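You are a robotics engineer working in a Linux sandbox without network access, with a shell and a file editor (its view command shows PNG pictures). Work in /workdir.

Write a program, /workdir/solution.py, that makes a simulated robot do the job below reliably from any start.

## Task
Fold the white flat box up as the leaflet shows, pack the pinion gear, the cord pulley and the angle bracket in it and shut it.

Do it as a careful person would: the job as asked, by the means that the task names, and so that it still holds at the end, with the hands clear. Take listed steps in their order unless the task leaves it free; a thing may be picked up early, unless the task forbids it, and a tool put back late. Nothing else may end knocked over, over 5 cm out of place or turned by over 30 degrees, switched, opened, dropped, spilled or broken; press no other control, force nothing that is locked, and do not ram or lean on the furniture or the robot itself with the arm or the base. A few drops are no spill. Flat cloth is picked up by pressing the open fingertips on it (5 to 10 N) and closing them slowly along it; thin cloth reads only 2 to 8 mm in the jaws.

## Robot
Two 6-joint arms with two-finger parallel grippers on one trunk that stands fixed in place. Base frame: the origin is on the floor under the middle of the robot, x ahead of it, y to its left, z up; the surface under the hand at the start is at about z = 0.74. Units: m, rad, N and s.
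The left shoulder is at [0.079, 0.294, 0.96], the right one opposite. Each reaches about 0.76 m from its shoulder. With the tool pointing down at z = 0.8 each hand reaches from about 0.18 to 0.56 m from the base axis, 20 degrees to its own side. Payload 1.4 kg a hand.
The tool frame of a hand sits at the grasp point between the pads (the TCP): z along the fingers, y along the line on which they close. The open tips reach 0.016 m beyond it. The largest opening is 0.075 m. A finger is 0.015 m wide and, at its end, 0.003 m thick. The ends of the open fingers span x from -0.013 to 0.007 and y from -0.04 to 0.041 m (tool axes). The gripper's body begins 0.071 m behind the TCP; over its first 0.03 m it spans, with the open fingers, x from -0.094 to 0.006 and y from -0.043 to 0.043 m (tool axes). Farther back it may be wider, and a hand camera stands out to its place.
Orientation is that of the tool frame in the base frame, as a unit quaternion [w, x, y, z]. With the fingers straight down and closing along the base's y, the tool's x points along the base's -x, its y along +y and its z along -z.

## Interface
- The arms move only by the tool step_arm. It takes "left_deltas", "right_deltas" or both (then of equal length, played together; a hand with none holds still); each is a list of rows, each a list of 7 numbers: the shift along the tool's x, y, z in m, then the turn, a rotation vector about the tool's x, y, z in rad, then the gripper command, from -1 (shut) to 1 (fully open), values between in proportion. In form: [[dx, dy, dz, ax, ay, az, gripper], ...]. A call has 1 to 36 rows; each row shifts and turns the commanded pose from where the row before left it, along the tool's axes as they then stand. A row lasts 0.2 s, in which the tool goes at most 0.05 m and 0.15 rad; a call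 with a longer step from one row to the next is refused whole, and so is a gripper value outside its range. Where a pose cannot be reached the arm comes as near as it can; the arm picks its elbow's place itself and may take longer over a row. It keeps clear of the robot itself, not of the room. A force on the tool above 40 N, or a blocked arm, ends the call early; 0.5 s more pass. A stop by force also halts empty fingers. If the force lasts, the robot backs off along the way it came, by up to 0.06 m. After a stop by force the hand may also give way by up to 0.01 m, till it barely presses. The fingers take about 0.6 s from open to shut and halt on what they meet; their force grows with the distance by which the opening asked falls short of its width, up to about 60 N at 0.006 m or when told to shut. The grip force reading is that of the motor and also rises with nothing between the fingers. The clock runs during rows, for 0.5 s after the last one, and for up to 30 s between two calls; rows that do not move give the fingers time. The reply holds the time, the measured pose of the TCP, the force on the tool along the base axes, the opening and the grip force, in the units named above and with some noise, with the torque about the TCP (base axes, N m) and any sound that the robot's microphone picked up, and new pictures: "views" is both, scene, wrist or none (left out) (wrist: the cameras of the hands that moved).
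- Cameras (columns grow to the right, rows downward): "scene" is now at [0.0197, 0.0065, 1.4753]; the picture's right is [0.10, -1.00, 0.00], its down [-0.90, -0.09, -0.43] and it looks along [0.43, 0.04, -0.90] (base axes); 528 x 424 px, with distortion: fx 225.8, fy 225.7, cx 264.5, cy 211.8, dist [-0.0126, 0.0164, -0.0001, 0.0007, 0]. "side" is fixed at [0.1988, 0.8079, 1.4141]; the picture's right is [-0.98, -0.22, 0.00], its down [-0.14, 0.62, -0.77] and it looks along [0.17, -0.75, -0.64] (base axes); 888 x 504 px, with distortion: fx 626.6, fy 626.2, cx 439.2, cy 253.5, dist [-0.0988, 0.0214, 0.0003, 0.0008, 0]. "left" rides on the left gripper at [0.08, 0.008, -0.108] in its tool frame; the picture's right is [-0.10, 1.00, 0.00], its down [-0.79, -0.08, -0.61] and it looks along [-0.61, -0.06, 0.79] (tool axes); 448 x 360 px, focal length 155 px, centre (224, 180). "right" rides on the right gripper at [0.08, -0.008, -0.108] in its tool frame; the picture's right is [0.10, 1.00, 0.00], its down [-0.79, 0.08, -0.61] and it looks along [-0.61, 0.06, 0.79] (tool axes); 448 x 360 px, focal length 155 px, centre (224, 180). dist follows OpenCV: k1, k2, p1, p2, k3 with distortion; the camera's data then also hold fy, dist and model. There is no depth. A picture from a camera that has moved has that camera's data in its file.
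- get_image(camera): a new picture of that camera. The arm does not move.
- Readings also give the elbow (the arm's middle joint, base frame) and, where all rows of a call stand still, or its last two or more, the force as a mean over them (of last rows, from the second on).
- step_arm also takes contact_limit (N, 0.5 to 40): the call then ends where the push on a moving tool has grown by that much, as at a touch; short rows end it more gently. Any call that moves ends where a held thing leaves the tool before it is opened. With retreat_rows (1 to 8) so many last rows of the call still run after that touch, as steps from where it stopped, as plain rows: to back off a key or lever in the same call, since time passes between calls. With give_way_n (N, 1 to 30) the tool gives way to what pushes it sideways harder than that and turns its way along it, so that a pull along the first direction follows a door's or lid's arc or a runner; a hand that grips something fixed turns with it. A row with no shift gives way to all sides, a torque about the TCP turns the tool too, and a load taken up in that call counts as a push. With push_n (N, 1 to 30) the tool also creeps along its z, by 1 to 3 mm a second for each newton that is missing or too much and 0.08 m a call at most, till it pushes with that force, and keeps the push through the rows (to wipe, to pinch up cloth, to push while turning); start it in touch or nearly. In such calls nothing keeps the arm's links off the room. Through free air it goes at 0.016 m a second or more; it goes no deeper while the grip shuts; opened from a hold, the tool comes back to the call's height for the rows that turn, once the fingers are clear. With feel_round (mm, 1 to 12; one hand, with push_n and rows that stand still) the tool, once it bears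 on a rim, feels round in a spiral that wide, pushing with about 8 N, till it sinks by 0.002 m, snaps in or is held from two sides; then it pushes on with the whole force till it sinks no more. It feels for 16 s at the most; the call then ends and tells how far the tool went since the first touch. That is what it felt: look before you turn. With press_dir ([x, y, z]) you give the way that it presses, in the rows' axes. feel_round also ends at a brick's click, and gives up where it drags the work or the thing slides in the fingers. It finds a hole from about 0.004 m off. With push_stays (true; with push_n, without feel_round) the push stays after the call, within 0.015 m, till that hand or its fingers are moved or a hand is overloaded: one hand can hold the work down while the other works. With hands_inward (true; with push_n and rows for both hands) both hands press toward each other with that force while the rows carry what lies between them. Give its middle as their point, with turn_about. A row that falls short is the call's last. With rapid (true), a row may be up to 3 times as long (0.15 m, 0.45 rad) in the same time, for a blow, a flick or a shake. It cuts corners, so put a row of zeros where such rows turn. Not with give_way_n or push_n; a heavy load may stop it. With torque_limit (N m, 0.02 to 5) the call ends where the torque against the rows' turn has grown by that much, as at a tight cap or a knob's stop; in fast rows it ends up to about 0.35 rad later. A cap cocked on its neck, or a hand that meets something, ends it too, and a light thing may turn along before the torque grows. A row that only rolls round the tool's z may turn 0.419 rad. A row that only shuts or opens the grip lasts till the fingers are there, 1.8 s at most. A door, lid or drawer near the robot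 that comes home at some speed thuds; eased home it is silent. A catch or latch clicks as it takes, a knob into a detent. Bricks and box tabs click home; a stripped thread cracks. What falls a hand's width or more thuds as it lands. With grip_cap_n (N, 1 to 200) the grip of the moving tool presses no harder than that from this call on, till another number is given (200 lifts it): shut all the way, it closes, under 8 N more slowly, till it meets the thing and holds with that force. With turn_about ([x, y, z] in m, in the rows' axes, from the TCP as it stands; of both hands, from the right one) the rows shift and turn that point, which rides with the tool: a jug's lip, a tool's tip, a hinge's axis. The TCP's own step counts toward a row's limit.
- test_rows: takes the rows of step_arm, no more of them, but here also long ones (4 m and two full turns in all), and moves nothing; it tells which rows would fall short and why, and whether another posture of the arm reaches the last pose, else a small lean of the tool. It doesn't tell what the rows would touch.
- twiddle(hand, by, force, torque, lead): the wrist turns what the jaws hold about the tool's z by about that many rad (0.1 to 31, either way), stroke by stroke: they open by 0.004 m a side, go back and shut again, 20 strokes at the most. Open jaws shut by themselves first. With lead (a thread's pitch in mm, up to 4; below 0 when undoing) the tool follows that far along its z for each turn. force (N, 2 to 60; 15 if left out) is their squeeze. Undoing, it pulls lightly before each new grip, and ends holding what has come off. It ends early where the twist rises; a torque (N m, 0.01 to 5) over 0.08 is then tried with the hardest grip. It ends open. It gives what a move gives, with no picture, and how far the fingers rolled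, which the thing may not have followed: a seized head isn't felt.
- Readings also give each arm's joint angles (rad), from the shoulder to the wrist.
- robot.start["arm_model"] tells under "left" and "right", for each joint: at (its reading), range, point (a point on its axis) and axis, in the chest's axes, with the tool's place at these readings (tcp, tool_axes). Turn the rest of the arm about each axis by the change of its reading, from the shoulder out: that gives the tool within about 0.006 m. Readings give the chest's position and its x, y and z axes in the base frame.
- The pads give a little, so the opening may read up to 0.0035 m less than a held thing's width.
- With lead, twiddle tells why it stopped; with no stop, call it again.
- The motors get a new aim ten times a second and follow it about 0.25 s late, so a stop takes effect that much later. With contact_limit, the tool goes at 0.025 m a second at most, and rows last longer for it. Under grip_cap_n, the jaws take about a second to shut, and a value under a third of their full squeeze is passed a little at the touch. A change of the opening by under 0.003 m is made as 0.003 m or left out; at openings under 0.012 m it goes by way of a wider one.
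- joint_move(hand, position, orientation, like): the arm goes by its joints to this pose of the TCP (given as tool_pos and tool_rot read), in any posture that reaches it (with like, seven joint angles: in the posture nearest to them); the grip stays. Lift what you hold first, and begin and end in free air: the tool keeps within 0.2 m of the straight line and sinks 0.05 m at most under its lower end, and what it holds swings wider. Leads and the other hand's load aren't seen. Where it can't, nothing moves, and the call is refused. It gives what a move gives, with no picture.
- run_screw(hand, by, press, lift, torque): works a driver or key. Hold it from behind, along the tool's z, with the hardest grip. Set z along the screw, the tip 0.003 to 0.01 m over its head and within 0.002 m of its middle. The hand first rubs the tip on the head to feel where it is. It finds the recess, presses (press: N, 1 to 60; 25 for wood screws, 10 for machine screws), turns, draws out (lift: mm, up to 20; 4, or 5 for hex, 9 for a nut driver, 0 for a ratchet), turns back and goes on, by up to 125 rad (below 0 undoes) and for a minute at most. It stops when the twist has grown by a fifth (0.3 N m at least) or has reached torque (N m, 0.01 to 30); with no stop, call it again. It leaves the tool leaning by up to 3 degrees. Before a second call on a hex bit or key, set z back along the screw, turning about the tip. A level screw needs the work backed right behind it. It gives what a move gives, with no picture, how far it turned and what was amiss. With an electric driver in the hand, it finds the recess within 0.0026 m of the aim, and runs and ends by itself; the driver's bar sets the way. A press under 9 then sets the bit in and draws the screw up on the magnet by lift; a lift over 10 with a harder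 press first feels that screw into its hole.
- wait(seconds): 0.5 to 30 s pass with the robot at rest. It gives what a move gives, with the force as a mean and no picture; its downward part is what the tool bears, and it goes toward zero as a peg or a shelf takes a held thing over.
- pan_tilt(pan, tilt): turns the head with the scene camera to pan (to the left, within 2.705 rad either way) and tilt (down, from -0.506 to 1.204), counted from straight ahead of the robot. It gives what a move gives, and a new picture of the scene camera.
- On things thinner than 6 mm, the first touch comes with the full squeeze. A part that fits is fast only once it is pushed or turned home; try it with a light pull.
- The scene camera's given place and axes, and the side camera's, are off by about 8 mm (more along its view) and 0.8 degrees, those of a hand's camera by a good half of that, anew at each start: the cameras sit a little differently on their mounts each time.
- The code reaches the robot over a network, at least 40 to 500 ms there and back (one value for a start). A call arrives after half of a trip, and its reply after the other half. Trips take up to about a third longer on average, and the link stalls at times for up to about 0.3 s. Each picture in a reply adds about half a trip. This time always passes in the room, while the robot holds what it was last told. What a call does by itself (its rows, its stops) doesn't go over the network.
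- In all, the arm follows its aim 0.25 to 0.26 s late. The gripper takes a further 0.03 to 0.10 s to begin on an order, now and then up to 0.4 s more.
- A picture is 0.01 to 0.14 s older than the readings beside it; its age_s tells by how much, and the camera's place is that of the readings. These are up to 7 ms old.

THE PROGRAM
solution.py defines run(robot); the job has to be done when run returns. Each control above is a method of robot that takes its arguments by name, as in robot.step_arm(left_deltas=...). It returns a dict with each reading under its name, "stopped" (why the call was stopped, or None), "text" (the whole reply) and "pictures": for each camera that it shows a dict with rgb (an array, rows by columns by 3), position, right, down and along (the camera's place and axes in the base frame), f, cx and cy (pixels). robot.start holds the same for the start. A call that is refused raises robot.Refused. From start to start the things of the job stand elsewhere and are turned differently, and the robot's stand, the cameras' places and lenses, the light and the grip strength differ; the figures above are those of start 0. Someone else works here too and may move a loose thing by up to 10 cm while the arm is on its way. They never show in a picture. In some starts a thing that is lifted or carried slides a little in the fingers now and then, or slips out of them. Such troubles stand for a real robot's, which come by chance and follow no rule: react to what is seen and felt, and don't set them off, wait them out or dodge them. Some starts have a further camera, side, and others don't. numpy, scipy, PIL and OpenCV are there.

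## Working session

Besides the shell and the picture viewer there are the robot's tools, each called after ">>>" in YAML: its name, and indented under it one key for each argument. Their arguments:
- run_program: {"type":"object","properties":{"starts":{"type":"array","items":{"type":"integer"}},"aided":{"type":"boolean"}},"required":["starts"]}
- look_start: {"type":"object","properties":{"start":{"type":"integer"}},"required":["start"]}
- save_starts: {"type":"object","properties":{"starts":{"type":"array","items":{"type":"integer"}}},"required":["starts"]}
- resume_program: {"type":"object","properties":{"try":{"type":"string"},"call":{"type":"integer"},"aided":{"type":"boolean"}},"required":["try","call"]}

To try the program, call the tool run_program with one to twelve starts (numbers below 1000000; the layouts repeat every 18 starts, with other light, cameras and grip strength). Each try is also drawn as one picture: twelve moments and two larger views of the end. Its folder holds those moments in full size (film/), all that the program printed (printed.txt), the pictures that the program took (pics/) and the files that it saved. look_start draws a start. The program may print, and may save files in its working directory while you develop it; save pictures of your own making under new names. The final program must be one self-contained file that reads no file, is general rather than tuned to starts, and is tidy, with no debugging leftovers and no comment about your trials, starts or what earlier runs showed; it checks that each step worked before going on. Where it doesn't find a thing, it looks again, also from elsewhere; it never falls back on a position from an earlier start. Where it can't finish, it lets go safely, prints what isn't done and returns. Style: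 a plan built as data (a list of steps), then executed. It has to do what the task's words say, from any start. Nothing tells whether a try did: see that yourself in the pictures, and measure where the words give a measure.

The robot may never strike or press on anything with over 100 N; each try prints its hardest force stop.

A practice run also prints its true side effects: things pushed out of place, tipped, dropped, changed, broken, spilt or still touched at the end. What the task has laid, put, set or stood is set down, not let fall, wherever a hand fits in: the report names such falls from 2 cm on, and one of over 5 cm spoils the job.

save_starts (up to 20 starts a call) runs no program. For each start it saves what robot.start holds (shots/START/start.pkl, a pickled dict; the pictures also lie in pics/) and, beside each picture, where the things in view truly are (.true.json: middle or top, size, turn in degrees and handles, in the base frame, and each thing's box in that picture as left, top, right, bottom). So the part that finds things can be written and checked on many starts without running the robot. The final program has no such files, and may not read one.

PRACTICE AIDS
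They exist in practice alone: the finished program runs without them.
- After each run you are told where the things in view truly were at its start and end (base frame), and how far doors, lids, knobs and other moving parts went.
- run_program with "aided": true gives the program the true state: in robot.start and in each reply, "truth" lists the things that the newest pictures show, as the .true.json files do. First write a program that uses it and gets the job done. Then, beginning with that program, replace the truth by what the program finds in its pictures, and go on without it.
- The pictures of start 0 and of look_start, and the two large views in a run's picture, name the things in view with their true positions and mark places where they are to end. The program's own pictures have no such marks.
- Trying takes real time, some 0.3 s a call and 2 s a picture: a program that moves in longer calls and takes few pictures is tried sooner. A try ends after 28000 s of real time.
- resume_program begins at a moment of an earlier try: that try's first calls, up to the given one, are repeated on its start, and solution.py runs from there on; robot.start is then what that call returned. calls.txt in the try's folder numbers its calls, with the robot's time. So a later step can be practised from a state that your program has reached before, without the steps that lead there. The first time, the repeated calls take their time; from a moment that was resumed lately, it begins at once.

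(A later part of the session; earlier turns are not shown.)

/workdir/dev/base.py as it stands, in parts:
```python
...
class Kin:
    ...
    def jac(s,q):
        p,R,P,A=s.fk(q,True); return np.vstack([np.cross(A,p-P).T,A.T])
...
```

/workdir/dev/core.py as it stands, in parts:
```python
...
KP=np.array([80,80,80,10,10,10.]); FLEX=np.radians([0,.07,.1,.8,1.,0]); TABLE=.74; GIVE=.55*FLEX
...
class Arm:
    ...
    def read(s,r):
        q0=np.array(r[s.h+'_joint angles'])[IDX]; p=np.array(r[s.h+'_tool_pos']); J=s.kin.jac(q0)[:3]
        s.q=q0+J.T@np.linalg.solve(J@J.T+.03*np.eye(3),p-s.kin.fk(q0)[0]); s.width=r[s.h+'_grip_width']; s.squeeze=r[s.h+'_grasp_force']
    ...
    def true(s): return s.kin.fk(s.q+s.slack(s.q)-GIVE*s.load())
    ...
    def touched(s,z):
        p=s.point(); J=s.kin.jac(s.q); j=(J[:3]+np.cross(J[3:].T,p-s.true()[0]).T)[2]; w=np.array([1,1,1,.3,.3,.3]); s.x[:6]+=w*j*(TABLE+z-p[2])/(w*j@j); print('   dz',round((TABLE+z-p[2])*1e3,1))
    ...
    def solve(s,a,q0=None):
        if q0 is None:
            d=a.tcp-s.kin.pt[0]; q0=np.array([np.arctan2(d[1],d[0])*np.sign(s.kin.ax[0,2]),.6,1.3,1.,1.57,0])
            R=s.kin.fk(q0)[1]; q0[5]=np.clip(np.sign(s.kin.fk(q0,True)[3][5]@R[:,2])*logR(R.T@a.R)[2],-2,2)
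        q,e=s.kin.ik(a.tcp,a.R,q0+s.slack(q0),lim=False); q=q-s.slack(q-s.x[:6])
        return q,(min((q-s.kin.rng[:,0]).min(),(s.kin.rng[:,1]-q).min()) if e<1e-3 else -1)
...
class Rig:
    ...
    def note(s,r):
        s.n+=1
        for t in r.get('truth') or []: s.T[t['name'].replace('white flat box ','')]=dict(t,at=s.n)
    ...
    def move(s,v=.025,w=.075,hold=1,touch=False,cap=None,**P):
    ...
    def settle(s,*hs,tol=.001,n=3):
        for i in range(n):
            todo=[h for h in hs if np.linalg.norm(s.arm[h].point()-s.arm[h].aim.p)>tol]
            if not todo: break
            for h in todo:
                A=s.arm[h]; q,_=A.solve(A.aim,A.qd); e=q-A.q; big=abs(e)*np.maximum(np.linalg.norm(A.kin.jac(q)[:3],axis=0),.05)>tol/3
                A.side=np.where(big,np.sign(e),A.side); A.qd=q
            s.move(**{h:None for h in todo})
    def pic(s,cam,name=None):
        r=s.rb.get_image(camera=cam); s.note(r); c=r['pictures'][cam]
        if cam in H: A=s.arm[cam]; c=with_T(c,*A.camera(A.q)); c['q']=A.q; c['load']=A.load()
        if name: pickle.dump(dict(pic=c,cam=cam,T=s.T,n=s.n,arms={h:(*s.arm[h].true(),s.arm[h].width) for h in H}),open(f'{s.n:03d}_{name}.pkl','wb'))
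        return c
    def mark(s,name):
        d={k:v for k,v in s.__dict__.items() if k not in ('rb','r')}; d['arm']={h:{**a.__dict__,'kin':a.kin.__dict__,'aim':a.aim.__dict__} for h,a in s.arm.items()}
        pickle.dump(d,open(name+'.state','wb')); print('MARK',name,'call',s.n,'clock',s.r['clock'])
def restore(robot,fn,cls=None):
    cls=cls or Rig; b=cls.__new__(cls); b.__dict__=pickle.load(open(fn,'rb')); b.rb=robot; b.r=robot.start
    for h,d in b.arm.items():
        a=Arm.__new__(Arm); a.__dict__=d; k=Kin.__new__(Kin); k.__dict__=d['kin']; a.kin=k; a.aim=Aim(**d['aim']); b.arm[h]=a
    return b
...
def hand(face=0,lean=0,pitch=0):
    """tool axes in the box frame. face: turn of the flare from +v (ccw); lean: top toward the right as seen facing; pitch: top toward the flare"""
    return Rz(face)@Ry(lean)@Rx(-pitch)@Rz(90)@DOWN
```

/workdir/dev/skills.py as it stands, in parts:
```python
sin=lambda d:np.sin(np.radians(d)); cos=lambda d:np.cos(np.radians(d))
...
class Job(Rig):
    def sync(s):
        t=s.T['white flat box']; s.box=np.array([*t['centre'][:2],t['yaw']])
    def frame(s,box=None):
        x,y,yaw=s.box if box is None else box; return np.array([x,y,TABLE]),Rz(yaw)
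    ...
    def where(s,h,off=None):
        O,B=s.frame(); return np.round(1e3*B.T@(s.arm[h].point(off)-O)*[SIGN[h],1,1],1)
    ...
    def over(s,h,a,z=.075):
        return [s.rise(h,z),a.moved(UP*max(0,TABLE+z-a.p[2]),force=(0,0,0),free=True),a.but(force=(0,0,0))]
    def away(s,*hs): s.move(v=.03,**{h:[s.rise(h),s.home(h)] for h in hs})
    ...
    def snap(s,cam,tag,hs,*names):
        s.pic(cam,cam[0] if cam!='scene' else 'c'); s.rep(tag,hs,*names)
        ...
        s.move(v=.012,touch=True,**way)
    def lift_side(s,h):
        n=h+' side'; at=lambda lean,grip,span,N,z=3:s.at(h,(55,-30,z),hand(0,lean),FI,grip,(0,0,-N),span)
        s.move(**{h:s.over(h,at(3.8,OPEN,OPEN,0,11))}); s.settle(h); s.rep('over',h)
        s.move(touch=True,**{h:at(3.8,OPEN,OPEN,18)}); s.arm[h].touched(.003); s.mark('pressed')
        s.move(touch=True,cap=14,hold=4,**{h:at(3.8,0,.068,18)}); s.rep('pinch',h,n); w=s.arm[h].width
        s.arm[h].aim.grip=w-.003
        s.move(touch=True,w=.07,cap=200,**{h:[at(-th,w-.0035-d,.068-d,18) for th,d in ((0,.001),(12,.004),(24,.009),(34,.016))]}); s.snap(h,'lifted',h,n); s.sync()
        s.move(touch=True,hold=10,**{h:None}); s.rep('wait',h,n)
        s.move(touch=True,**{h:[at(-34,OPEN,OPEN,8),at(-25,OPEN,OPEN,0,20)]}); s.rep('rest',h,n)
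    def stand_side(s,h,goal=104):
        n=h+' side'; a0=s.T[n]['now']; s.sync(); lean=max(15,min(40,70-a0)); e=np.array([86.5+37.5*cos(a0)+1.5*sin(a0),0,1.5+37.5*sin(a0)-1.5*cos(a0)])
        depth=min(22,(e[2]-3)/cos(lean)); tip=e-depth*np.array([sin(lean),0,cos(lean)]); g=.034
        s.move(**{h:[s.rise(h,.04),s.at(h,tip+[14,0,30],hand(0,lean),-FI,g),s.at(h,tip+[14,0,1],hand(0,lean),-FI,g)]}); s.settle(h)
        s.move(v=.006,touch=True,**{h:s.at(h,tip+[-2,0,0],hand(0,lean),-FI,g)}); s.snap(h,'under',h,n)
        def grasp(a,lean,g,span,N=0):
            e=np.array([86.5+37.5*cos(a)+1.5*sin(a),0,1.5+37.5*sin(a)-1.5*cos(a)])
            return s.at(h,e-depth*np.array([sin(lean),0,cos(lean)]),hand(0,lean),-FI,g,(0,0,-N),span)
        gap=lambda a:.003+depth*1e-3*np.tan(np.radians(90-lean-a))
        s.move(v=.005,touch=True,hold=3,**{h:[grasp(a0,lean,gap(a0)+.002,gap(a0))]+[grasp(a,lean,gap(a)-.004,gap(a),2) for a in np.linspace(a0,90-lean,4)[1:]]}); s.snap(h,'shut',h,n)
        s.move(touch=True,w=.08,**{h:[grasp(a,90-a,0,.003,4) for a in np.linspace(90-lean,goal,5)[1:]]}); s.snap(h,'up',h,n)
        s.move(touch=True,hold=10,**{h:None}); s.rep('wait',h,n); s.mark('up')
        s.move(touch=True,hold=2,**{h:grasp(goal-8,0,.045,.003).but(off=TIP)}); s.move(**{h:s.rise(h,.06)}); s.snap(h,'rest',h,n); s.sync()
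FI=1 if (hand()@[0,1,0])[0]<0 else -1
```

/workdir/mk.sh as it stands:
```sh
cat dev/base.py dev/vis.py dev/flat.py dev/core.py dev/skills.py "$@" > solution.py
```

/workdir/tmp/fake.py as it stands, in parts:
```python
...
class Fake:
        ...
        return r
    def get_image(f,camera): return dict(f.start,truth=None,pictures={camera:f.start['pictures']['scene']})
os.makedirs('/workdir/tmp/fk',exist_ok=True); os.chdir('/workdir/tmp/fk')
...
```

>>> resume_program:
  try: "014_start7"
  call: 28
  aided: true

```text
start 7: the program ran to its end; ended at 104 s after 26 calls; force stops 0; side effects: none; picture: runs/016_start7/film.png
truly, at the start (base frame, m): white flat box middle [0.405, -0.035, 0.741], turned -72.0 degrees; pinion gear middle [0.261, 0.198, 0.751], turned 120.0 degrees; white flat box inside top [0.406, -0.035, 0.743], turned -72.0 degrees; cord pulley middle [0.422, -0.251, 0.75], turned -30.0 degrees; angle bracket middle [0.298, -0.209, 0.751], turned -119.0 degrees; white flat box left front ear middle [0.294, 0.039, 0.741], turned to 0.0 degrees (shut 90.0, open 0.0); white flat box right front ear middle [0.359, -0.161, 0.741], turned to 0.0 degrees (shut 90.0, open 0.0); white flat box left side middle [0.372, 0.065, 0.741], turned to 0.0 degrees (shut 90.0, open 0.0); white flat box right side middle [0.437, -0.135, 0.741], turned to 0.0 degrees (shut 90.0, open 0.0); white flat box inner wall middle [0.286, -0.074, 0.741], turned to 0.0 degrees (shut 90.0, open 0.0); white flat box wall top middle [0.307, -0.067, 0.741], turned to -0.0 degrees (shut 90.0, open 0.0); white flat box front wall middle [0.327, -0.061, 0.741], turned to -0.0 degrees (shut 90.0, open 0.0); white flat box left back ear middle [0.449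, 0.089, 0.741], turned to 0.0 degrees (shut 90.0, open 0.0); white flat box right back ear middle [0.514, -0.11, 0.741], turned to 0.0 degrees (shut 90.0, open 0.0); white flat box back wall middle [0.482, -0.01, 0.741], turned to -0.0 degrees (shut 90.0, open 0.0); white flat box left lid wing middle [0.527, 0.105, 0.741], turned to 0.0 degrees (shut 90.0, open 0.0)
truly, at the end (base frame, m): white flat box middle [0.367, -0.011, 0.742], turned -82.0 degrees; pinion gear middle [0.261, 0.198, 0.751], turned 120.0 degrees; white flat box inside top [0.369, -0.011, 0.743], turned -82.0 degrees; cord pulley middle [0.422, -0.251, 0.75], turned -30.0 degrees; angle bracket middle [0.298, -0.209, 0.751], turned -119.0 degrees; white flat box right front ear middle [0.301, -0.127, 0.742], turned to 0.0 degrees (shut 90.0, open 0.0); white flat box left side middle [0.351, 0.093, 0.742], turned to 0.0 degrees (shut 90.0, open 0.0); white flat box right side middle [0.382, -0.115, 0.742], turned to 0.0 degrees (shut 90.0, open 0.0); white flat box left front ear middle [0.27, 0.081, 0.742], turned to 0.0 degrees (shut 90.0, open 0.0); white flat box left back ear middle [0.431, 0.104, 0.742], turned to 0.1 degrees (shut 90.0, open 0.0); white flat box right back ear middle [0.462, -0.103, 0.742], turned to 0.1 degrees (shut 90.0, open 0.0); white flat box left lid wing middle [0.511, 0.107, 0.742], turned to 0.0 degrees (shut 90.0, open 0.0); white flat box wall top middle [0.265, -0.026, 0.742], turned to -0.0 degrees (shut 90.0, open 0.0); white flat box inner wall middle [0.244, -0.029, 0.742], turned to -0.0 degrees (shut 90.0, open 0.0); white flat box front wall middle [0.286, -0.023, 0.742], turned to 0.1 degrees (shut 90.0, open 0.0); white flat box back wall middle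 [0.447, 0.001, 0.742], turned to 0.0 degrees (shut 90.0, open 0.0)
truly, parts that move: white flat box left front ear turns from 90 (shut) to 0 (open) degrees: 0 at the start, 0 to 0 on the way, 0 at the end; white flat box right front ear turns from 90 (shut) to 0 (open) degrees: 0 at the start, 0 to 0 on the way, 0 at the end; white flat box left side turns from 90 (shut) to 0 (open) degrees: 0 at the start, 0 to 0 on the way, 0 at the end; white flat box right side turns from 90 (shut) to 0 (open) degrees: 0 at the start, 0 to 0.1 on the way, 0 at the end; white flat box inner wall turns from 90 (shut) to 0 (open) degrees: 0 at the start, 0 to 0 on the way, -0 at the end; white flat box wall top turns from 90 (shut) to 0 (open) degrees: -0 at the start, -0 to -0 on the way, -0 at the end; white flat box front wall turns from 90 (shut) to 0 (open) degrees: -0 at the start, -0 to 0.1 on the way, 0.1 at the end; white flat box left back ear turns from 90 (shut) to 0 (open) degrees: 0 at the start, 0 to 0.1 on the way, 0.1 at the end
 32 over r[ 54.7 -28.8  10.6] F[-0.1  0.3  0.7] w75.0 g0 box[366 -10 742] -82 t0
   dz -4.1
MARK pressed call 33 clock 59.4
 34 pinch r[ 61.5 -34.    2.4] F[ -0.3   0.2 -16.3] w64.6 g14 right side=0 box[367 -13 741] -81 t0
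 36 lifted r[ 64.5 -31.5   3.3] F[ -2.7   0.6 -13.7] w46.1 g0 right side=0 box[367 -12 741] -81 t0
 37 wait r[ 61.9 -33.4   3.2] F[ -2.7   0.7 -13.7] w46.1 g0 right side=0 box[367 -12 741] -81 t0
 38 rest r[ 56.5 -31.7  18.2] F[-0.3  0.2  0.3] w74.6 g0 right side=0 box[367 -11 742] -82 t0
MARK lifted call 38 clock 69.7
 44 under r[125.9   0.2   3.2] F[-1.3 -0.1 -0.7] w33.8 g0 right side=0 box[367 -11 742] -82 t0
 46 shut r[118.9  -2.4  24.3] F[-1.1 -0.7 -1.4] w0.0 g40 right side=0 box[367 -11 742] -82 t0
 48 up r[69.4  3.7 30.4] F[-0.4 -0.2  1.4] w0.0 g40 right side=0 box[367 -11 742] -82 t0
 49 wait r[69.3  3.8 30.4] F[-0.4 -0.2  1.4] w0.0 g40 right side=0 box[367 -11 742] -82 t0
MARK up call 49 clock 91.6
 52 rest r[78.8 -1.  58.5] F[0.3 0.5 3.5] w45.2 g0 right side=0 box[367 -11 742] -82 t0
 53 wait r[79.2  0.5 59.8] F[0.2 0.4 3.2] w45.2 g0 right side=0 box[367 -11 742] -82 t0
MARK right call 54 clock 103.7
```

```bash
cd /workdir; python3 dev/sheet.py 016 r 5 330 .15
```

```text
(no output)
```

View /workdir/tmp/a.png

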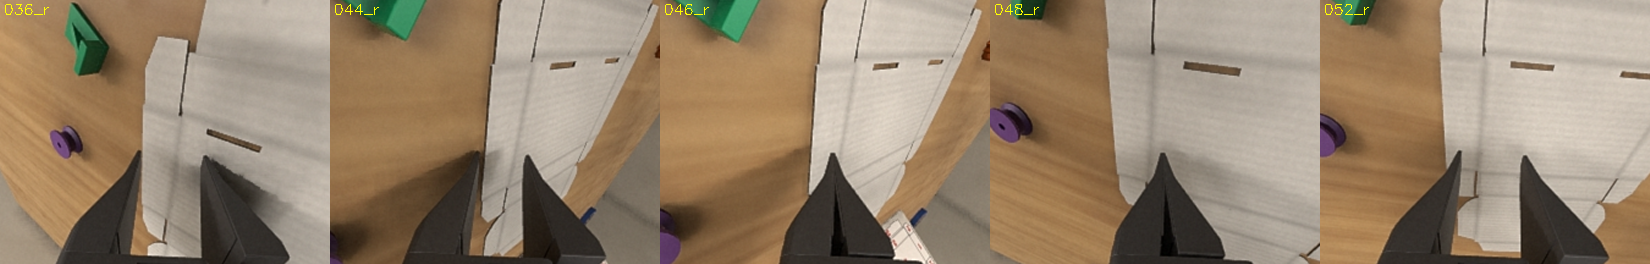

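```bash
cd /workdir; cat > tmp/e1.py <<'E'
def run(robot):
    s=restore(robot,'/workdir/runs/016_start7/pressed.state',Job); h='right'; n='right side'; A=s.arm[h]
    at=lambda lean,grip,span,N,z=3:s.at(h,(55,-30,z),hand(0,lean),FI,grip,(0,0,-N),span)
    def rep(t): s.rep(t,h,n); print('        outer',s.where(h,TIP-[0,FI*A.width/2,0]),'inner',s.where(h,TIP+[0,FI*A.width/2,0]))
    s.pic(h,'r'); rep('pressed')
    s.move(touch=True,cap=14,hold=4,**{h:at(3.8,0,.068,18)}); s.pic(h,'r'); rep('pinch'); w=A.width
    A.aim.grip=w-.003
    s.move(touch=True,cap=200,hold=2,**{h:at(3.8,w-.0045,.067,18)}); s.pic(h,'r'); rep('squeeze')
    for th,d in ((0,.001),(4,.002),(8,.003),(12,.004),(18,.006),(24,.009),(34,.016)):
        s.move(touch=True,w=.07,**{h:at(-th,w-.0035-d,.068-d,18)}); rep(th)
        if th==0: s.pic(h,'r')
        if th>=8 and s.T[n]['now']<2: return
    s.move(touch=True,**{h:[at(-34,OPEN,OPEN,8),at(-25,OPEN,OPEN,0,20)]}); s.rep('rest',h,n); s.mark('lifted')
E
sh mk.sh tmp/e1.py; python3 tmp/fake.py 7
```

```text
fake ok 6 s
```

>>> resume_program:
  try: "016_start7"
  call: 33
  aided: true

```text
start 7: the program ran to its end; ended at 68 s after 9 calls; force stops 0; side effects: flatbox is still touched; picture: runs/017_start7/film.png
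truly, at the start (base frame, m): white flat box middle [0.405, -0.035, 0.741], turned -72.0 degrees; pinion gear middle [0.261, 0.198, 0.751], turned 120.0 degrees; white flat box inside top [0.406, -0.035, 0.743], turned -72.0 degrees; cord pulley middle [0.422, -0.251, 0.75], turned -30.0 degrees; angle bracket middle [0.298, -0.209, 0.751], turned -119.0 degrees; white flat box left front ear middle [0.294, 0.039, 0.741], turned to 0.0 degrees (shut 90.0, open 0.0); white flat box right front ear middle [0.359, -0.161, 0.741], turned to 0.0 degrees (shut 90.0, open 0.0); white flat box left side middle [0.372, 0.065, 0.741], turned to 0.0 degrees (shut 90.0, open 0.0); white flat box right side middle [0.437, -0.135, 0.741], turned to 0.0 degrees (shut 90.0, open 0.0); white flat box inner wall middle [0.286, -0.074, 0.741], turned to 0.0 degrees (shut 90.0, open 0.0); white flat box wall top middle [0.307, -0.067, 0.741], turned to -0.0 degrees (shut 90.0, open 0.0); white flat box front wall middle [0.327, -0.061, 0.741], turned to -0.0 degrees (shut 90.0, open 0.0); white flat box left back ear middle [0.449, 0.089, 0.741], turned to 0.0 degrees (shut 90.0, open 0.0); white flat box right back ear middle [0.514, -0.11, 0.741], turned to 0.0 degrees (shut 90.0, open 0.0); white flat box back wall middle [0.482, -0.01, 0.741], turned to -0.0 degrees (shut 90.0, open 0.0); white flat box left lid wing middle [0.527, 0.105, 0.741], turned to 0.0 degrees (shut 90.0, open 0.0)
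truly, at the end (base frame, m): white flat box middle [0.367, -0.012, 0.741], turned -81.0 degrees; pinion gear middle [0.261, 0.198, 0.751], turned 120.0 degrees; white flat box inside top [0.368, -0.012, 0.743], turned -81.0 degrees; cord pulley middle [0.422, -0.251, 0.75], turned -30.0 degrees; angle bracket middle [0.298, -0.209, 0.751], turned -119.0 degrees; white flat box right side middle [0.383, -0.116, 0.741], turned to -0.0 degrees (shut 90.0, open 0.0); white flat box right front ear middle [0.302, -0.128, 0.742], turned to 0.0 degrees (shut 90.0, open 0.0); white flat box front wall middle [0.286, -0.024, 0.742], turned to 0.1 degrees (shut 90.0, open 0.0); white flat box wall top middle [0.265, -0.027, 0.742], turned to -0.0 degrees (shut 90.0, open 0.0); white flat box right back ear middle [0.462, -0.103, 0.742], turned to 0.1 degrees (shut 90.0, open 0.0); white flat box inner wall middle [0.244, -0.031, 0.742], turned to -0.0 degrees (shut 90.0, open 0.0); white flat box back wall middle [0.447, 0.0, 0.742], turned to 0.0 degrees (shut 90.0, open 0.0); white flat box right lid wing middle [0.539, -0.082, 0.742], turned to 0.0 degrees (shut 90.0, open 0.0); white flat box left side middle [0.351, 0.092, 0.742], turned to 0.0 degrees (shut 90.0, open 0.0); white flat box left front ear middle [0.27, 0.079, 0.742], turned to 0.0 degrees (shut 90.0, open 0.0); white flat box lid middle [0.522, 0.012, 0.742], turned to -0.0 degrees (shut 90.0, open 0.0)
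truly, parts that move: white flat box left front ear turns from 90 (shut) to 0 (open) degrees: 0 at the start, 0 to 0 on the way, 0 at the end; white flat box right front ear turns from 90 (shut) to 0 (open) degrees: 0 at the start, 0 to 0 on the way, 0 at the end; white flat box left side turns from 90 (shut) to 0 (open) degrees: 0 at the start, 0 to 0 on the way, 0 at the end; white flat box right side turns from 90 (shut) to 0 (open) degrees: 0 at the start, 0 to 9.7 on the way, -0 at the end; white flat box inner wall turns from 90 (shut) to 0 (open) degrees: 0 at the start, 0 to 0 on the way, -0 at the end; white flat box wall top turns from 90 (shut) to 0 (open) degrees: -0 at the start, -0 to -0 on the way, -0 at the end; white flat box front wall turns from 90 (shut) to 0 (open) degrees: -0 at the start, -0 to 0.1 on the way, 0.1 at the end; white flat box left back ear turns from 90 (shut) to 0 (open) degrees: 0 at the start, 0 to 0.1 on the way, 0.1 at the end
 34 pressed r[ 59.7 -33.7   2.9] F[  0.3   0.8 -16.8] w74.5 g0 right side=0 box[366 -10 741] -82 t0
        outer [134.4 -34.5   0.6] inner [ 60.  -33.7   2.9]
 36 pinch r[ 61.3 -33.7   2.4] F[ -0.2   0.2 -16.2] w64.4 g14 right side=0 box[367 -13 741] -81 t0
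        outer [127.4 -34.3   0.2] inner [ 63.1 -33.7   2.4]
 38 squeeze r[ 62.6 -33.5   2.5] F[ -0.5   0.  -16.7] w60.7 g6 right side=0 box[367 -12 741] -81 t0
        outer [126.4 -34.    0.5] inner [ 65.7 -33.5   2.4]
 39 0 r[ 61.  -34.    2.7] F[ -1.2  -1.6 -23.3] w60.5 g6 right side=3 box[367 -12 741] -81 t0
        outer [124.8 -34.5   2.8] inner [ 64.3 -34.    2.7]
 41 4 r[ 61.8 -34.    2.6] F[ -0.9  -1.6 -22.4] w60.4 g4 right side=10 box[367 -12 741] -81 t0
        outer [124.8 -34.3   7.2] inner [ 64.6 -34.    2.8]
 42 8 r[ 61.2 -33.7   2.5] F[ -0.5  -1.  -21.1] w57.0 g0 right side=-0 box[367 -12 741] -81 t0
        outer [121.5 -33.7  11.7] inner [ 65.2 -33.7   3.1]
```

```bash
cd /workdir; python3 dev/sheet.py 017 r 4 400 .09
```

```text
(no output)
```

View /workdir/tmp/a.png

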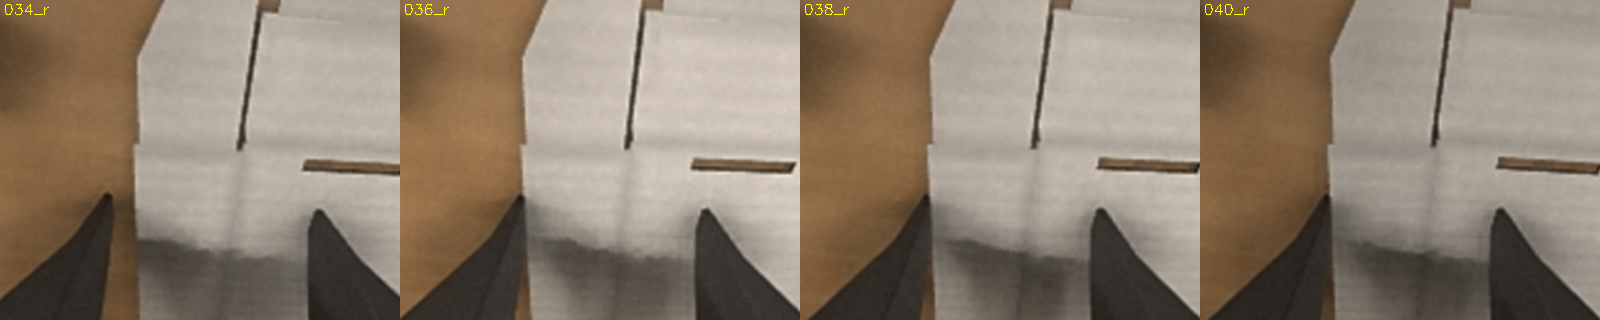

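```bash
cd /workdir; python3 - <<'E'
s=open('dev/skills.py').read()
i=s.index("    def lift_side"); j=s.index("    def stand_side")
s=s[:i]+'''    def bite(s,h,u,a0,w):
        n=h+' side'; at=lambda lean,grip,span,N,z=3:s.at(h,(u,-30,z),hand(0,lean),FI,grip,(0,0,-N),span)
        g0=(86.5+37.5*cos(a0)-u)*1e-3; g=min(OPEN,g0+.011); lean=np.degrees(.003/g0)+.7 if a0<5 else 0
        s.move(**{h:s.over(h,at(lean,g,g,0,11),.05)}); s.settle(h,tol=.0015)
        s.move(touch=True,**{h:at(lean,g,g,20)}); s.arm[h].touched(.003); s.rep('press',h)
        s.move(touch=True,cap=18,hold=3,**{h:at(lean,0,g0,20)}); s.rep('pinch',h,n)
        s.move(touch=True,w=w,hold=0,**{h:at(-34,0,g0-.006,20)}); s.rep('lifted',h,n); g=min(OPEN,g0+.008)
        s.move(touch=True,cap=200,**{h:[at(-34,g,g,3),at(-25,g,g,0,20)]}); s.snap(h,'rest',h,n); s.sync()
    def lift_side(s,h):
        for i in range(3):
            a=s.T[h+' side']['now']
            if a<5: s.bite(h,76,0,.12)
            elif a<25: s.bite(h,57,a,.05)
'''+s[j:]
open('dev/skills.py','w').write(s)
E
cat > tmp/e1.py <<'E'
def run(robot):
    s=restore(robot,'/workdir/runs/016_start7/pressed.state',Job); s.T['right side']['now']=0
    s.lift_side('right'); s.mark('lifted')
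    if s.T['right side']['now']<15: return
    s.stand_side('right',110); s.move(hold=25,right=None); s.rep('wait','right','right side'); s.away('right'); s.mark('right')
E
sh mk.sh tmp/e1.py; python3 tmp/fake.py 7
```

```text
fake ok 59 s
```

>>> resume_program:
  try: "016_start7"
  call: 33
  aided: true

```text
start 7: the program ran to its end; ended at 116 s after 28 calls; force stops 0; side effects: none; picture: runs/018_start7/film.png
truly, at the start (base frame, m): white flat box middle [0.405, -0.035, 0.741], turned -72.0 degrees; pinion gear middle [0.261, 0.198, 0.751], turned 120.0 degrees; white flat box inside top [0.406, -0.035, 0.743], turned -72.0 degrees; cord pulley middle [0.422, -0.251, 0.75], turned -30.0 degrees; angle bracket middle [0.298, -0.209, 0.751], turned -119.0 degrees; white flat box left front ear middle [0.294, 0.039, 0.741], turned to 0.0 degrees (shut 90.0, open 0.0); white flat box right front ear middle [0.359, -0.161, 0.741], turned to 0.0 degrees (shut 90.0, open 0.0); white flat box left side middle [0.372, 0.065, 0.741], turned to 0.0 degrees (shut 90.0, open 0.0); white flat box right side middle [0.437, -0.135, 0.741], turned to 0.0 degrees (shut 90.0, open 0.0); white flat box inner wall middle [0.286, -0.074, 0.741], turned to 0.0 degrees (shut 90.0, open 0.0); white flat box wall top middle [0.307, -0.067, 0.741], turned to -0.0 degrees (shut 90.0, open 0.0); white flat box front wall middle [0.327, -0.061, 0.741], turned to -0.0 degrees (shut 90.0, open 0.0); white flat box left back ear middle [0.449, 0.089, 0.741], turned to 0.0 degrees (shut 90.0, open 0.0); white flat box right back ear middle [0.514, -0.11, 0.741], turned to 0.0 degrees (shut 90.0, open 0.0); white flat box back wall middle [0.482, -0.01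, 0.741], turned to -0.0 degrees (shut 90.0, open 0.0); white flat box left lid wing middle [0.527, 0.105, 0.741], turned to 0.0 degrees (shut 90.0, open 0.0)
truly, at the end (base frame, m): white flat box middle [0.366, 0.021, 0.742], turned -84.0 degrees; pinion gear middle [0.261, 0.198, 0.751], turned 120.0 degrees; white flat box inside top [0.368, 0.022, 0.743], turned -84.0 degrees; cord pulley middle [0.422, -0.251, 0.75], turned -30.0 degrees; angle bracket middle [0.298, -0.209, 0.751], turned -119.0 degrees; white flat box left side middle [0.356, 0.126, 0.742], turned to 0.0 degrees (shut 90.0, open 0.0); white flat box left front ear middle [0.274, 0.118, 0.742], turned to 0.4 degrees (shut 90.0, open 0.0); white flat box left back ear middle [0.436, 0.134, 0.742], turned to 0.1 degrees (shut 90.0, open 0.0); white flat box right front ear middle [0.294, -0.082, 0.757], turned to 0.0 degrees (shut 90.0, open 0.0); white flat box right side middle [0.375, -0.074, 0.758], turned to 60.1 degrees (shut 90.0, open 0.0); white flat box left lid wing middle [0.516, 0.132, 0.742], turned to 0.0 degrees (shut 90.0, open 0.0); white flat box front wall middle [0.285, 0.014, 0.742], turned to 0.2 degrees (shut 90.0, open 0.0); white flat box right back ear middle [0.456, -0.066, 0.757], turned to 0.1 degrees (shut 90.0, open 0.0); white flat box wall top middle [0.264, 0.011, 0.742], turned to -0.0 degrees (shut 90.0, open 0.0); white flat box inner wall middle [0.242, 0.009, 0.742], turned to -0.0 degrees (shut 90.0, open 0.0); white flat box back wall middle [0.447, 0.029, 0.742], turned to 0.0 degrees (shut 90.0, open 0.0)
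truly, parts that move: white flat box left front ear turns from 90 (shut) to 0 (open) degrees: 0 at the start, 0 to 0.4 on the way, 0.4 at the end; white flat box right front ear turns from 90 (shut) to 0 (open) degrees: 0 at the start, 0 to 0 on the way, 0 at the end; white flat box left side turns from 90 (shut) to 0 (open) degrees: 0 at the start, 0 to 0 on the way, 0 at the end; white flat box right side turns from 90 (shut) to 0 (open) degrees: 0 at the start, 0 to 107.8 on the way, 60.1 at the end; white flat box inner wall turns from 90 (shut) to 0 (open) degrees: 0 at the start, 0 to 0 on the way, -0 at the end; white flat box wall top turns from 90 (shut) to 0 (open) degrees: -0 at the start, -0 to -0 on the way, -0 at the end; white flat box front wall turns from 90 (shut) to 0 (open) degrees: -0 at the start, -0 to 0.4 on the way, 0.2 at the end; white flat box left back ear turns from 90 (shut) to 0 (open) degrees: 0 at the start, 0 to 0.1 on the way, 0.1 at the end
   dz -0.0
 38 press r[ 81.6 -28.9   3. ] F[ -0.6  -0.1 -20.6] w58.7 g0 box[366 -10 742] -82 t0
 39 pinch r[ 81.  -29.3   3. ] F[ -0.9  -0.6 -22.1] w42.2 g1 right side=0 box[367 -13 741] -81 t0
 40 lifted r[ 87.3 -27.5   3.5] F[ -2.9   0.3 -17.4] w32.6 g14 right side=39 box[367 -12 741] -81 t0
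 42 rest r[ 76.4 -29.3  22.1] F[ 0.1 -0.4 -1. ] w55.8 g0 right side=16 box[366  -8 742] -82 t0
   dz -0.1
 44 press r[ 61.5 -32.2   3. ] F[ -0.1  -0.1 -20.9] w74.5 g0 box[366  -8 741] -82 t0
 45 pinch r[ 59.2 -32.9   2.7] F[ -0.5  -0.7 -22.8] w61.4 g16 right side=16 box[366  -9 741] -82 t0
 46 lifted r[ 65.4 -30.9  -0.2] F[ -2.2   0.4 -16.3] w40.6 g5 right side=64 box[366  -6 741] -83 t0
 48 rest r[ 57.4 -28.9  22.4] F[ 0.3 -0.6 -3.1] w73.8 g0 right side=31 box[366   3 742] -84 t0
MARK lifted call 48 clock 86.5
 51 under r[105.8   0.2   2.7] F[-1.6 -0.1 -2.2] w34.2 g0 right side=31 box[366   3 742] -84 t0
 53 shut r[96.  -2.1 14.7] F[-1.1 -1.  -5.4] w2.0 g52 right side=48 box[367   5 742] -84 t0
 55 up r[79.6  2.9 21.2] F[-0.1  0.  -3.5] w2.0 g52 right side=108 box[369   5 741] -84 t0
 56 wait r[79.7  2.8 21.2] F[-0.1 -0.  -3.6] w2.0 g52 right side=108 box[369   5 741] -84 t0
MARK up call 56 clock 103.7
 59 rest r[80.4 -0.5 59.6] F[0.2 0.3 2.4] w45.1 g0 right side=60 box[366  21 742] -84 t0
 60 wait r[98.1 -1.7 59.9] F[0.1 0.2 2.4] w45.1 g0 right side=60 box[366  21 742] -84 t0
MARK right call 61 clock 116.2
```

```bash
cd /workdir; python3 dev/sheet.py 018 r 4 380 .15
```

```text
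(no output)
```

View /workdir/tmp/a.png

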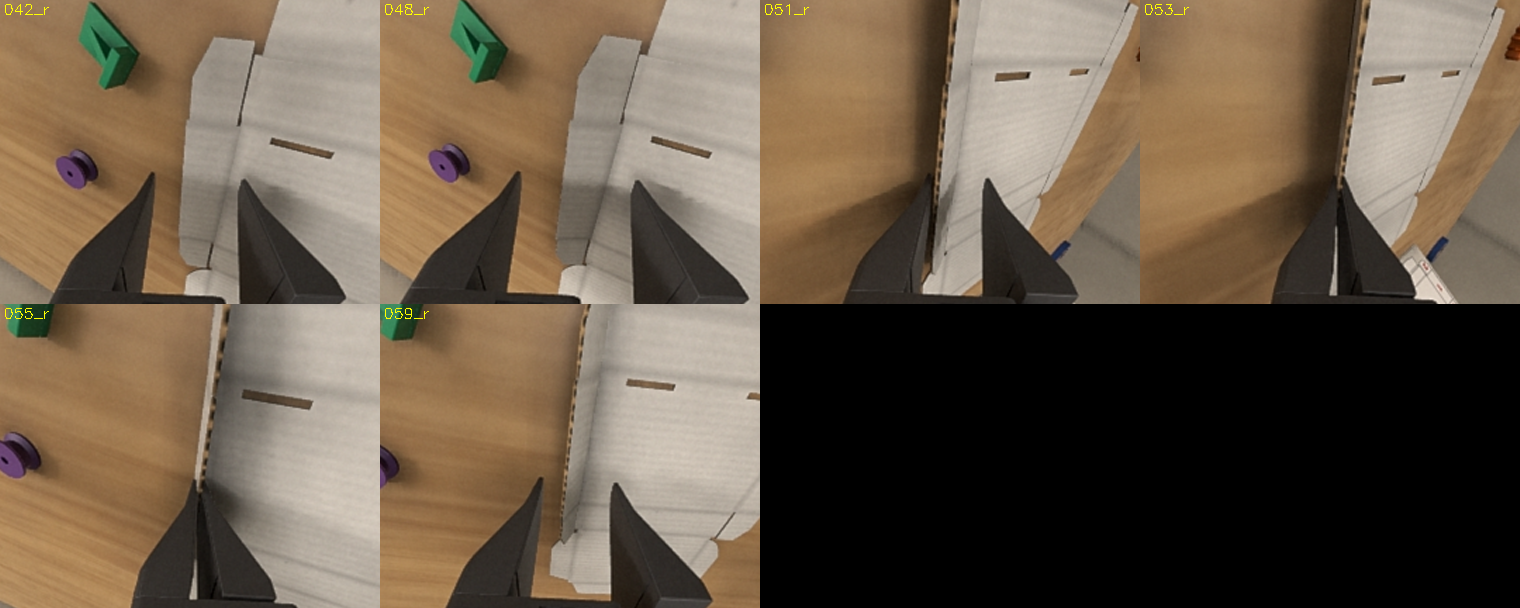

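```bash
cd /workdir
cat > tmp/e1.py <<'E'
def run(robot):
    s=restore(robot,'/workdir/runs/018_start7/up.state',Job); h='right'; n='right side'; A=s.arm[h]; s.sync()
    def tq():
        A=s.arm[h]; w=np.linalg.solve(A.kin.jac(A.q).T,KP*(A.qc-A.q-A.fr[:,1])); O,B=s.frame(); hp=O+B@[.0865,0,.0015]
        print('      torque about hinge',np.round(B.T@(w[3:]+np.cross(A.true()[0]-hp,w[:3])),2),'reading',s.r[h+'_wrist_torque'],'lean',round(np.degrees(np.arcsin(-(B.T@A.true()[1][:,2])[0])),1))
    g=lambda a,grip=0,N=4,r=21,v=0:s.at(h,(86.5+r*cos(a),v,1.5+r*sin(a)),hand(0,90-a),0,grip,(0,0,-N))
    tq()
    s.move(touch=True,**{h:[g(a) for a in (100,90)]}); s.rep('90',h,n); tq()
    s.move(touch=True,**{h:[g(a) for a in (75,60)]}); s.rep('60',h,n); tq()
    s.move(touch=True,**{h:[g(a) for a in (75,90,100,110)]}); s.rep('110',h,n); tq()
    r=s.rb.wait(seconds=20); s.note(r); s.r=r; A.read(r); s.rep('wait',h,n); tq()
    s.move(touch=True,hold=3,**{h:[g(95,.003),g(85,.04,0)]}); s.rep('open',h,n); s.sync()
    s.move(touch=True,hold=3,**{h:[g(70,.03,0),g(70,0,2)]}); s.rep('shut',h,n); s.sync()
    s.move(touch=True,**{h:[g(a) for a in (85,100,115,124)]}); s.rep('124',h,n); tq(); s.mark('p124')
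    s.move(touch=True,hold=3,**{h:[g(110),g(95,.003),g(85,.04,0)]}); s.rep('open',h,n); s.sync(); s.away(h)
    h='left'; g=lambda a,grip=0,N=4,r=21,v=0,p=0:s.at('right',(86.5+r*cos(a),-20,1.5+r*sin(a)),hand(0,90-a,p),0,grip,(0,0,-N))
    s.move(**{h:s.over(h,g(92,.04,0))}); s.settle(h)
    s.move(touch=True,hold=3,**{h:g(92,0,2)}); s.rep('shut',h,n); s.sync(); s.mark('far')
    s.move(touch=True,**{h:[g(a) for a in (105,120,130,140)]}); s.snap(h,'140',h,n); tq()
    s.move(touch=True,hold=3,**{h:[g(120),g(100),g(92,.04,0)]}); s.rep('open',h,n); s.sync()
    s.move(touch=True,hold=3,**{h:g(92,0,2)}); s.sync()
    s.move(touch=True,**{h:[g(a) for a in (105,120,130,140,153)]}); s.snap(h,'153',h,n); tq()
    s.move(touch=True,hold=3,**{h:[g(135),g(120),g(100),g(92,.04,0)]}); s.rep('open',h,n); s.sync(); s.away(h); s.mark('stood')
E
sh mk.sh tmp/e1.py; sed -i "s/    def get_image/    def wait(f,seconds): return f.step_arm(left_deltas=[])\n    def get_image/" tmp/fake.py; python3 tmp/fake.py 7
```

```text
Traceback (most recent call last):
  File "/workdir/tmp/fake.py", line 33, in <module>
    G["run"](fk); print('fake ok',round(fk.t),'s')
    ~~~~~~~~^^^^
  File "<string>", line 336, in run
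  File "<string>", line 203, in move
  File "<string>", line 198, in plan
sol.Trouble: right hand cannot reach [ 0.3768 -0.0693  0.7589] [0.7416 1.2695 0.7712 1.5349 2.008  0.6881] 0.0009732095279755271
```

```bash
cd /workdir; sed -i "s/(85,100,115,124)/(85,100,110,119)/" tmp/e1.py; sh mk.sh tmp/e1.py; python3 tmp/fake.py 7
```

```text
fake ok 51 s
```

>>> resume_program:
  try: "018_start7"
  call: 56
  aided: true

```text
start 7: the program ran to its end; ended at 180 s after 22 calls; force stops 0; side effects: none; picture: runs/019_start7/film.png
truly, at the start (base frame, m): white flat box middle [0.405, -0.035, 0.741], turned -72.0 degrees; pinion gear middle [0.261, 0.198, 0.751], turned 120.0 degrees; white flat box inside top [0.406, -0.035, 0.743], turned -72.0 degrees; cord pulley middle [0.422, -0.251, 0.75], turned -30.0 degrees; angle bracket middle [0.298, -0.209, 0.751], turned -119.0 degrees; white flat box left front ear middle [0.294, 0.039, 0.741], turned to 0.0 degrees (shut 90.0, open 0.0); white flat box right front ear middle [0.359, -0.161, 0.741], turned to 0.0 degrees (shut 90.0, open 0.0); white flat box left side middle [0.372, 0.065, 0.741], turned to 0.0 degrees (shut 90.0, open 0.0); white flat box right side middle [0.437, -0.135, 0.741], turned to 0.0 degrees (shut 90.0, open 0.0); white flat box inner wall middle [0.286, -0.074, 0.741], turned to 0.0 degrees (shut 90.0, open 0.0); white flat box wall top middle [0.307, -0.067, 0.741], turned to -0.0 degrees (shut 90.0, open 0.0); white flat box front wall middle [0.327, -0.061, 0.741], turned to -0.0 degrees (shut 90.0, open 0.0); white flat box left back ear middle [0.449, 0.089, 0.741], turned to 0.0 degrees (shut 90.0, open 0.0); white flat box right back ear middle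 [0.514, -0.11, 0.741], turned to 0.0 degrees (shut 90.0, open 0.0); white flat box back wall middle [0.482, -0.01, 0.741], turned to -0.0 degrees (shut 90.0, open 0.0); white flat box left lid wing middle [0.527, 0.105, 0.741], turned to 0.0 degrees (shut 90.0, open 0.0)
truly, at the end (base frame, m): white flat box middle [0.365, 0.031, 0.742], turned -84.0 degrees; pinion gear middle [0.261, 0.198, 0.751], turned 120.0 degrees; white flat box inside top [0.367, 0.031, 0.743], turned -84.0 degrees; cord pulley middle [0.422, -0.251, 0.75], turned -30.0 degrees; angle bracket middle [0.298, -0.209, 0.751], turned -119.0 degrees; white flat box left side middle [0.354, 0.136, 0.742], turned to 0.4 degrees (shut 90.0, open 0.0); white flat box left front ear middle [0.273, 0.127, 0.742], turned to 0.5 degrees (shut 90.0, open 0.0); white flat box left back ear middle [0.434, 0.144, 0.742], turned to 0.5 degrees (shut 90.0, open 0.0); white flat box right front ear middle [0.293, -0.069, 0.759], turned to -8.6 degrees (shut 90.0, open 0.0); white flat box right side middle [0.374, -0.057, 0.76], turned to 82.8 degrees (shut 90.0, open 0.0); white flat box left lid wing middle [0.514, 0.143, 0.742], turned to 0.2 degrees (shut 90.0, open 0.0); white flat box front wall middle [0.284, 0.023, 0.742], turned to 0.1 degrees (shut 90.0, open 0.0); white flat box wall top middle [0.263, 0.021, 0.742], turned to -0.0 degrees (shut 90.0, open 0.0); white flat box inner wall middle [0.241, 0.018, 0.742], turned to -0.0 degrees (shut 90.0, open 0.0); white flat box right back ear middle [0.454, -0.052, 0.759], turned to -8.7 degrees (shut 90.0, open 0.0); white flat box back wall middle [0.446, 0.04, 0.742], turned to -0.0 degrees (shut 90.0, open 0.0)
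truly, parts that move: white flat box left front ear turns from 90 (shut) to 0 (open) degrees: 0 at the start, 0 to 0.5 on the way, 0.5 at the end; white flat box right front ear turns from 90 (shut) to 0 (open) degrees: 0 at the start, -19 to 0 on the way, -8.6 at the end; white flat box left side turns from 90 (shut) to 0 (open) degrees: 0 at the start, 0 to 0.4 on the way, 0.4 at the end; white flat box right side turns from 90 (shut) to 0 (open) degrees: 0 at the start, 0 to 146.5 on the way, 82.8 at the end; white flat box inner wall turns from 90 (shut) to 0 (open) degrees: 0 at the start, 0 to 0 on the way, -0 at the end; white flat box wall top turns from 90 (shut) to 0 (open) degrees: -0 at the start, -0 to -0 on the way, -0 at the end; white flat box front wall turns from 90 (shut) to 0 (open) degrees: -0 at the start, -0 to 0.4 on the way, 0.1 at the end; white flat box left back ear turns from 90 (shut) to 0 (open) degrees: 0 at the start, 0 to 0.5 on the way, 0.5 at the end
      torque about hinge [-1.83 -2.12 -0.43] reading [0.11, -0.02, 0.01] lean -18.6
 57 90 r[87.7 -1.6 21.1] F[-0.1  0.4 -3.1] w2.0 g52 right side=90 box[369   5 742] -84 t0
      torque about hinge [ 1.85  1.04 -0.13] reading [0.02, -0.15, -0.06] lean -0.3
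 58 60 r[97.3 -3.  18.4] F[ 0.1  0.3 -4. ] w2.0 g52 right side=59 box[368   4 742] -84 t0
      torque about hinge [-0.45  0.41  0.25] reading [0.07, 0.18, -0.01] lean 30.1
 59 110 r[79.3  0.6 21.1] F[-0.9  0.6 -0.3] w2.0 g52 right side=108 box[371   5 742] -85 t0
      torque about hinge [-3.9  -3.55 -0.75] reading [0.1, -0.18, 0.05] lean -18.8
 60 wait r[79.1  1.1 20.8] F[-0.7  0.3 -1. ] w2.0 g53 right side=108 box[371   5 741] -85 t0
      torque about hinge [-3.18 -2.96 -0.64] reading [0.09, -0.07, -0.06] lean -19.1
 61 open r[88.4 -0.1 23.5] F[-0.1  0.2 -0.3] w39.4 g0 right side=64 box[369  12 742] -84 t0
 62 shut r[91.9 -0.1 22.6] F[ 0.3  0.4 -3. ] w2.0 g52 right side=69 box[369  15 742] -84 t0
 63 124 r[74.8  3.4 23. ] F[-1.1  0.2 -1.4] w2.0 g52 right side=117 box[369  14 741] -84 t0
      torque about hinge [-5.25 -5.48 -1.96] reading [0.05, 0.22, 0.05] lean -27.4
MARK p124 call 63 clock 141.8
 64 open r[89.2  0.4 22.5] F[-0.4  0.  -1.4] w40.1 g0 right side=66 box[368  20 742] -84 t0
 70 shut l[-84.3 -18.   26.6] F[-0.4  0.2 -1.7] w2.0 g52 right side=91 box[368  22 742] -84 t0
MARK far call 70 clock 157.3
 72 140 l[-68.8 -17.2  14.4] F[ 0.6 -0.3 -2.2] w2.0 g52 right side=139 box[368  22 742] -84 t0
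      torque about hinge [-0.16 -1.35 -0.03] reading [0.16, 0.18, -0.04] lean -49.2
 73 open l[-85.2 -18.2  21. ] F[ 0.3 -0.7 -1.4] w39.8 g0 right side=76 box[369  24 742] -84 t0
 76 153 l[-67.2 -18.8   8.7] F[ 2.3 -0.  -0.8] w3.6 g52 right side=146 box[364  29 741] -83 t0
      torque about hinge [-0.21 -2.56  0.06] reading [0.82, -0.27, 0.42] lean -61.6
 77 open l[-86.8 -17.   22.6] F[ 0.3 -0.9 -2.9] w39.6 g0 right side=83 box[365  31 742] -84 t0
MARK stood call 78 clock 180.0
```

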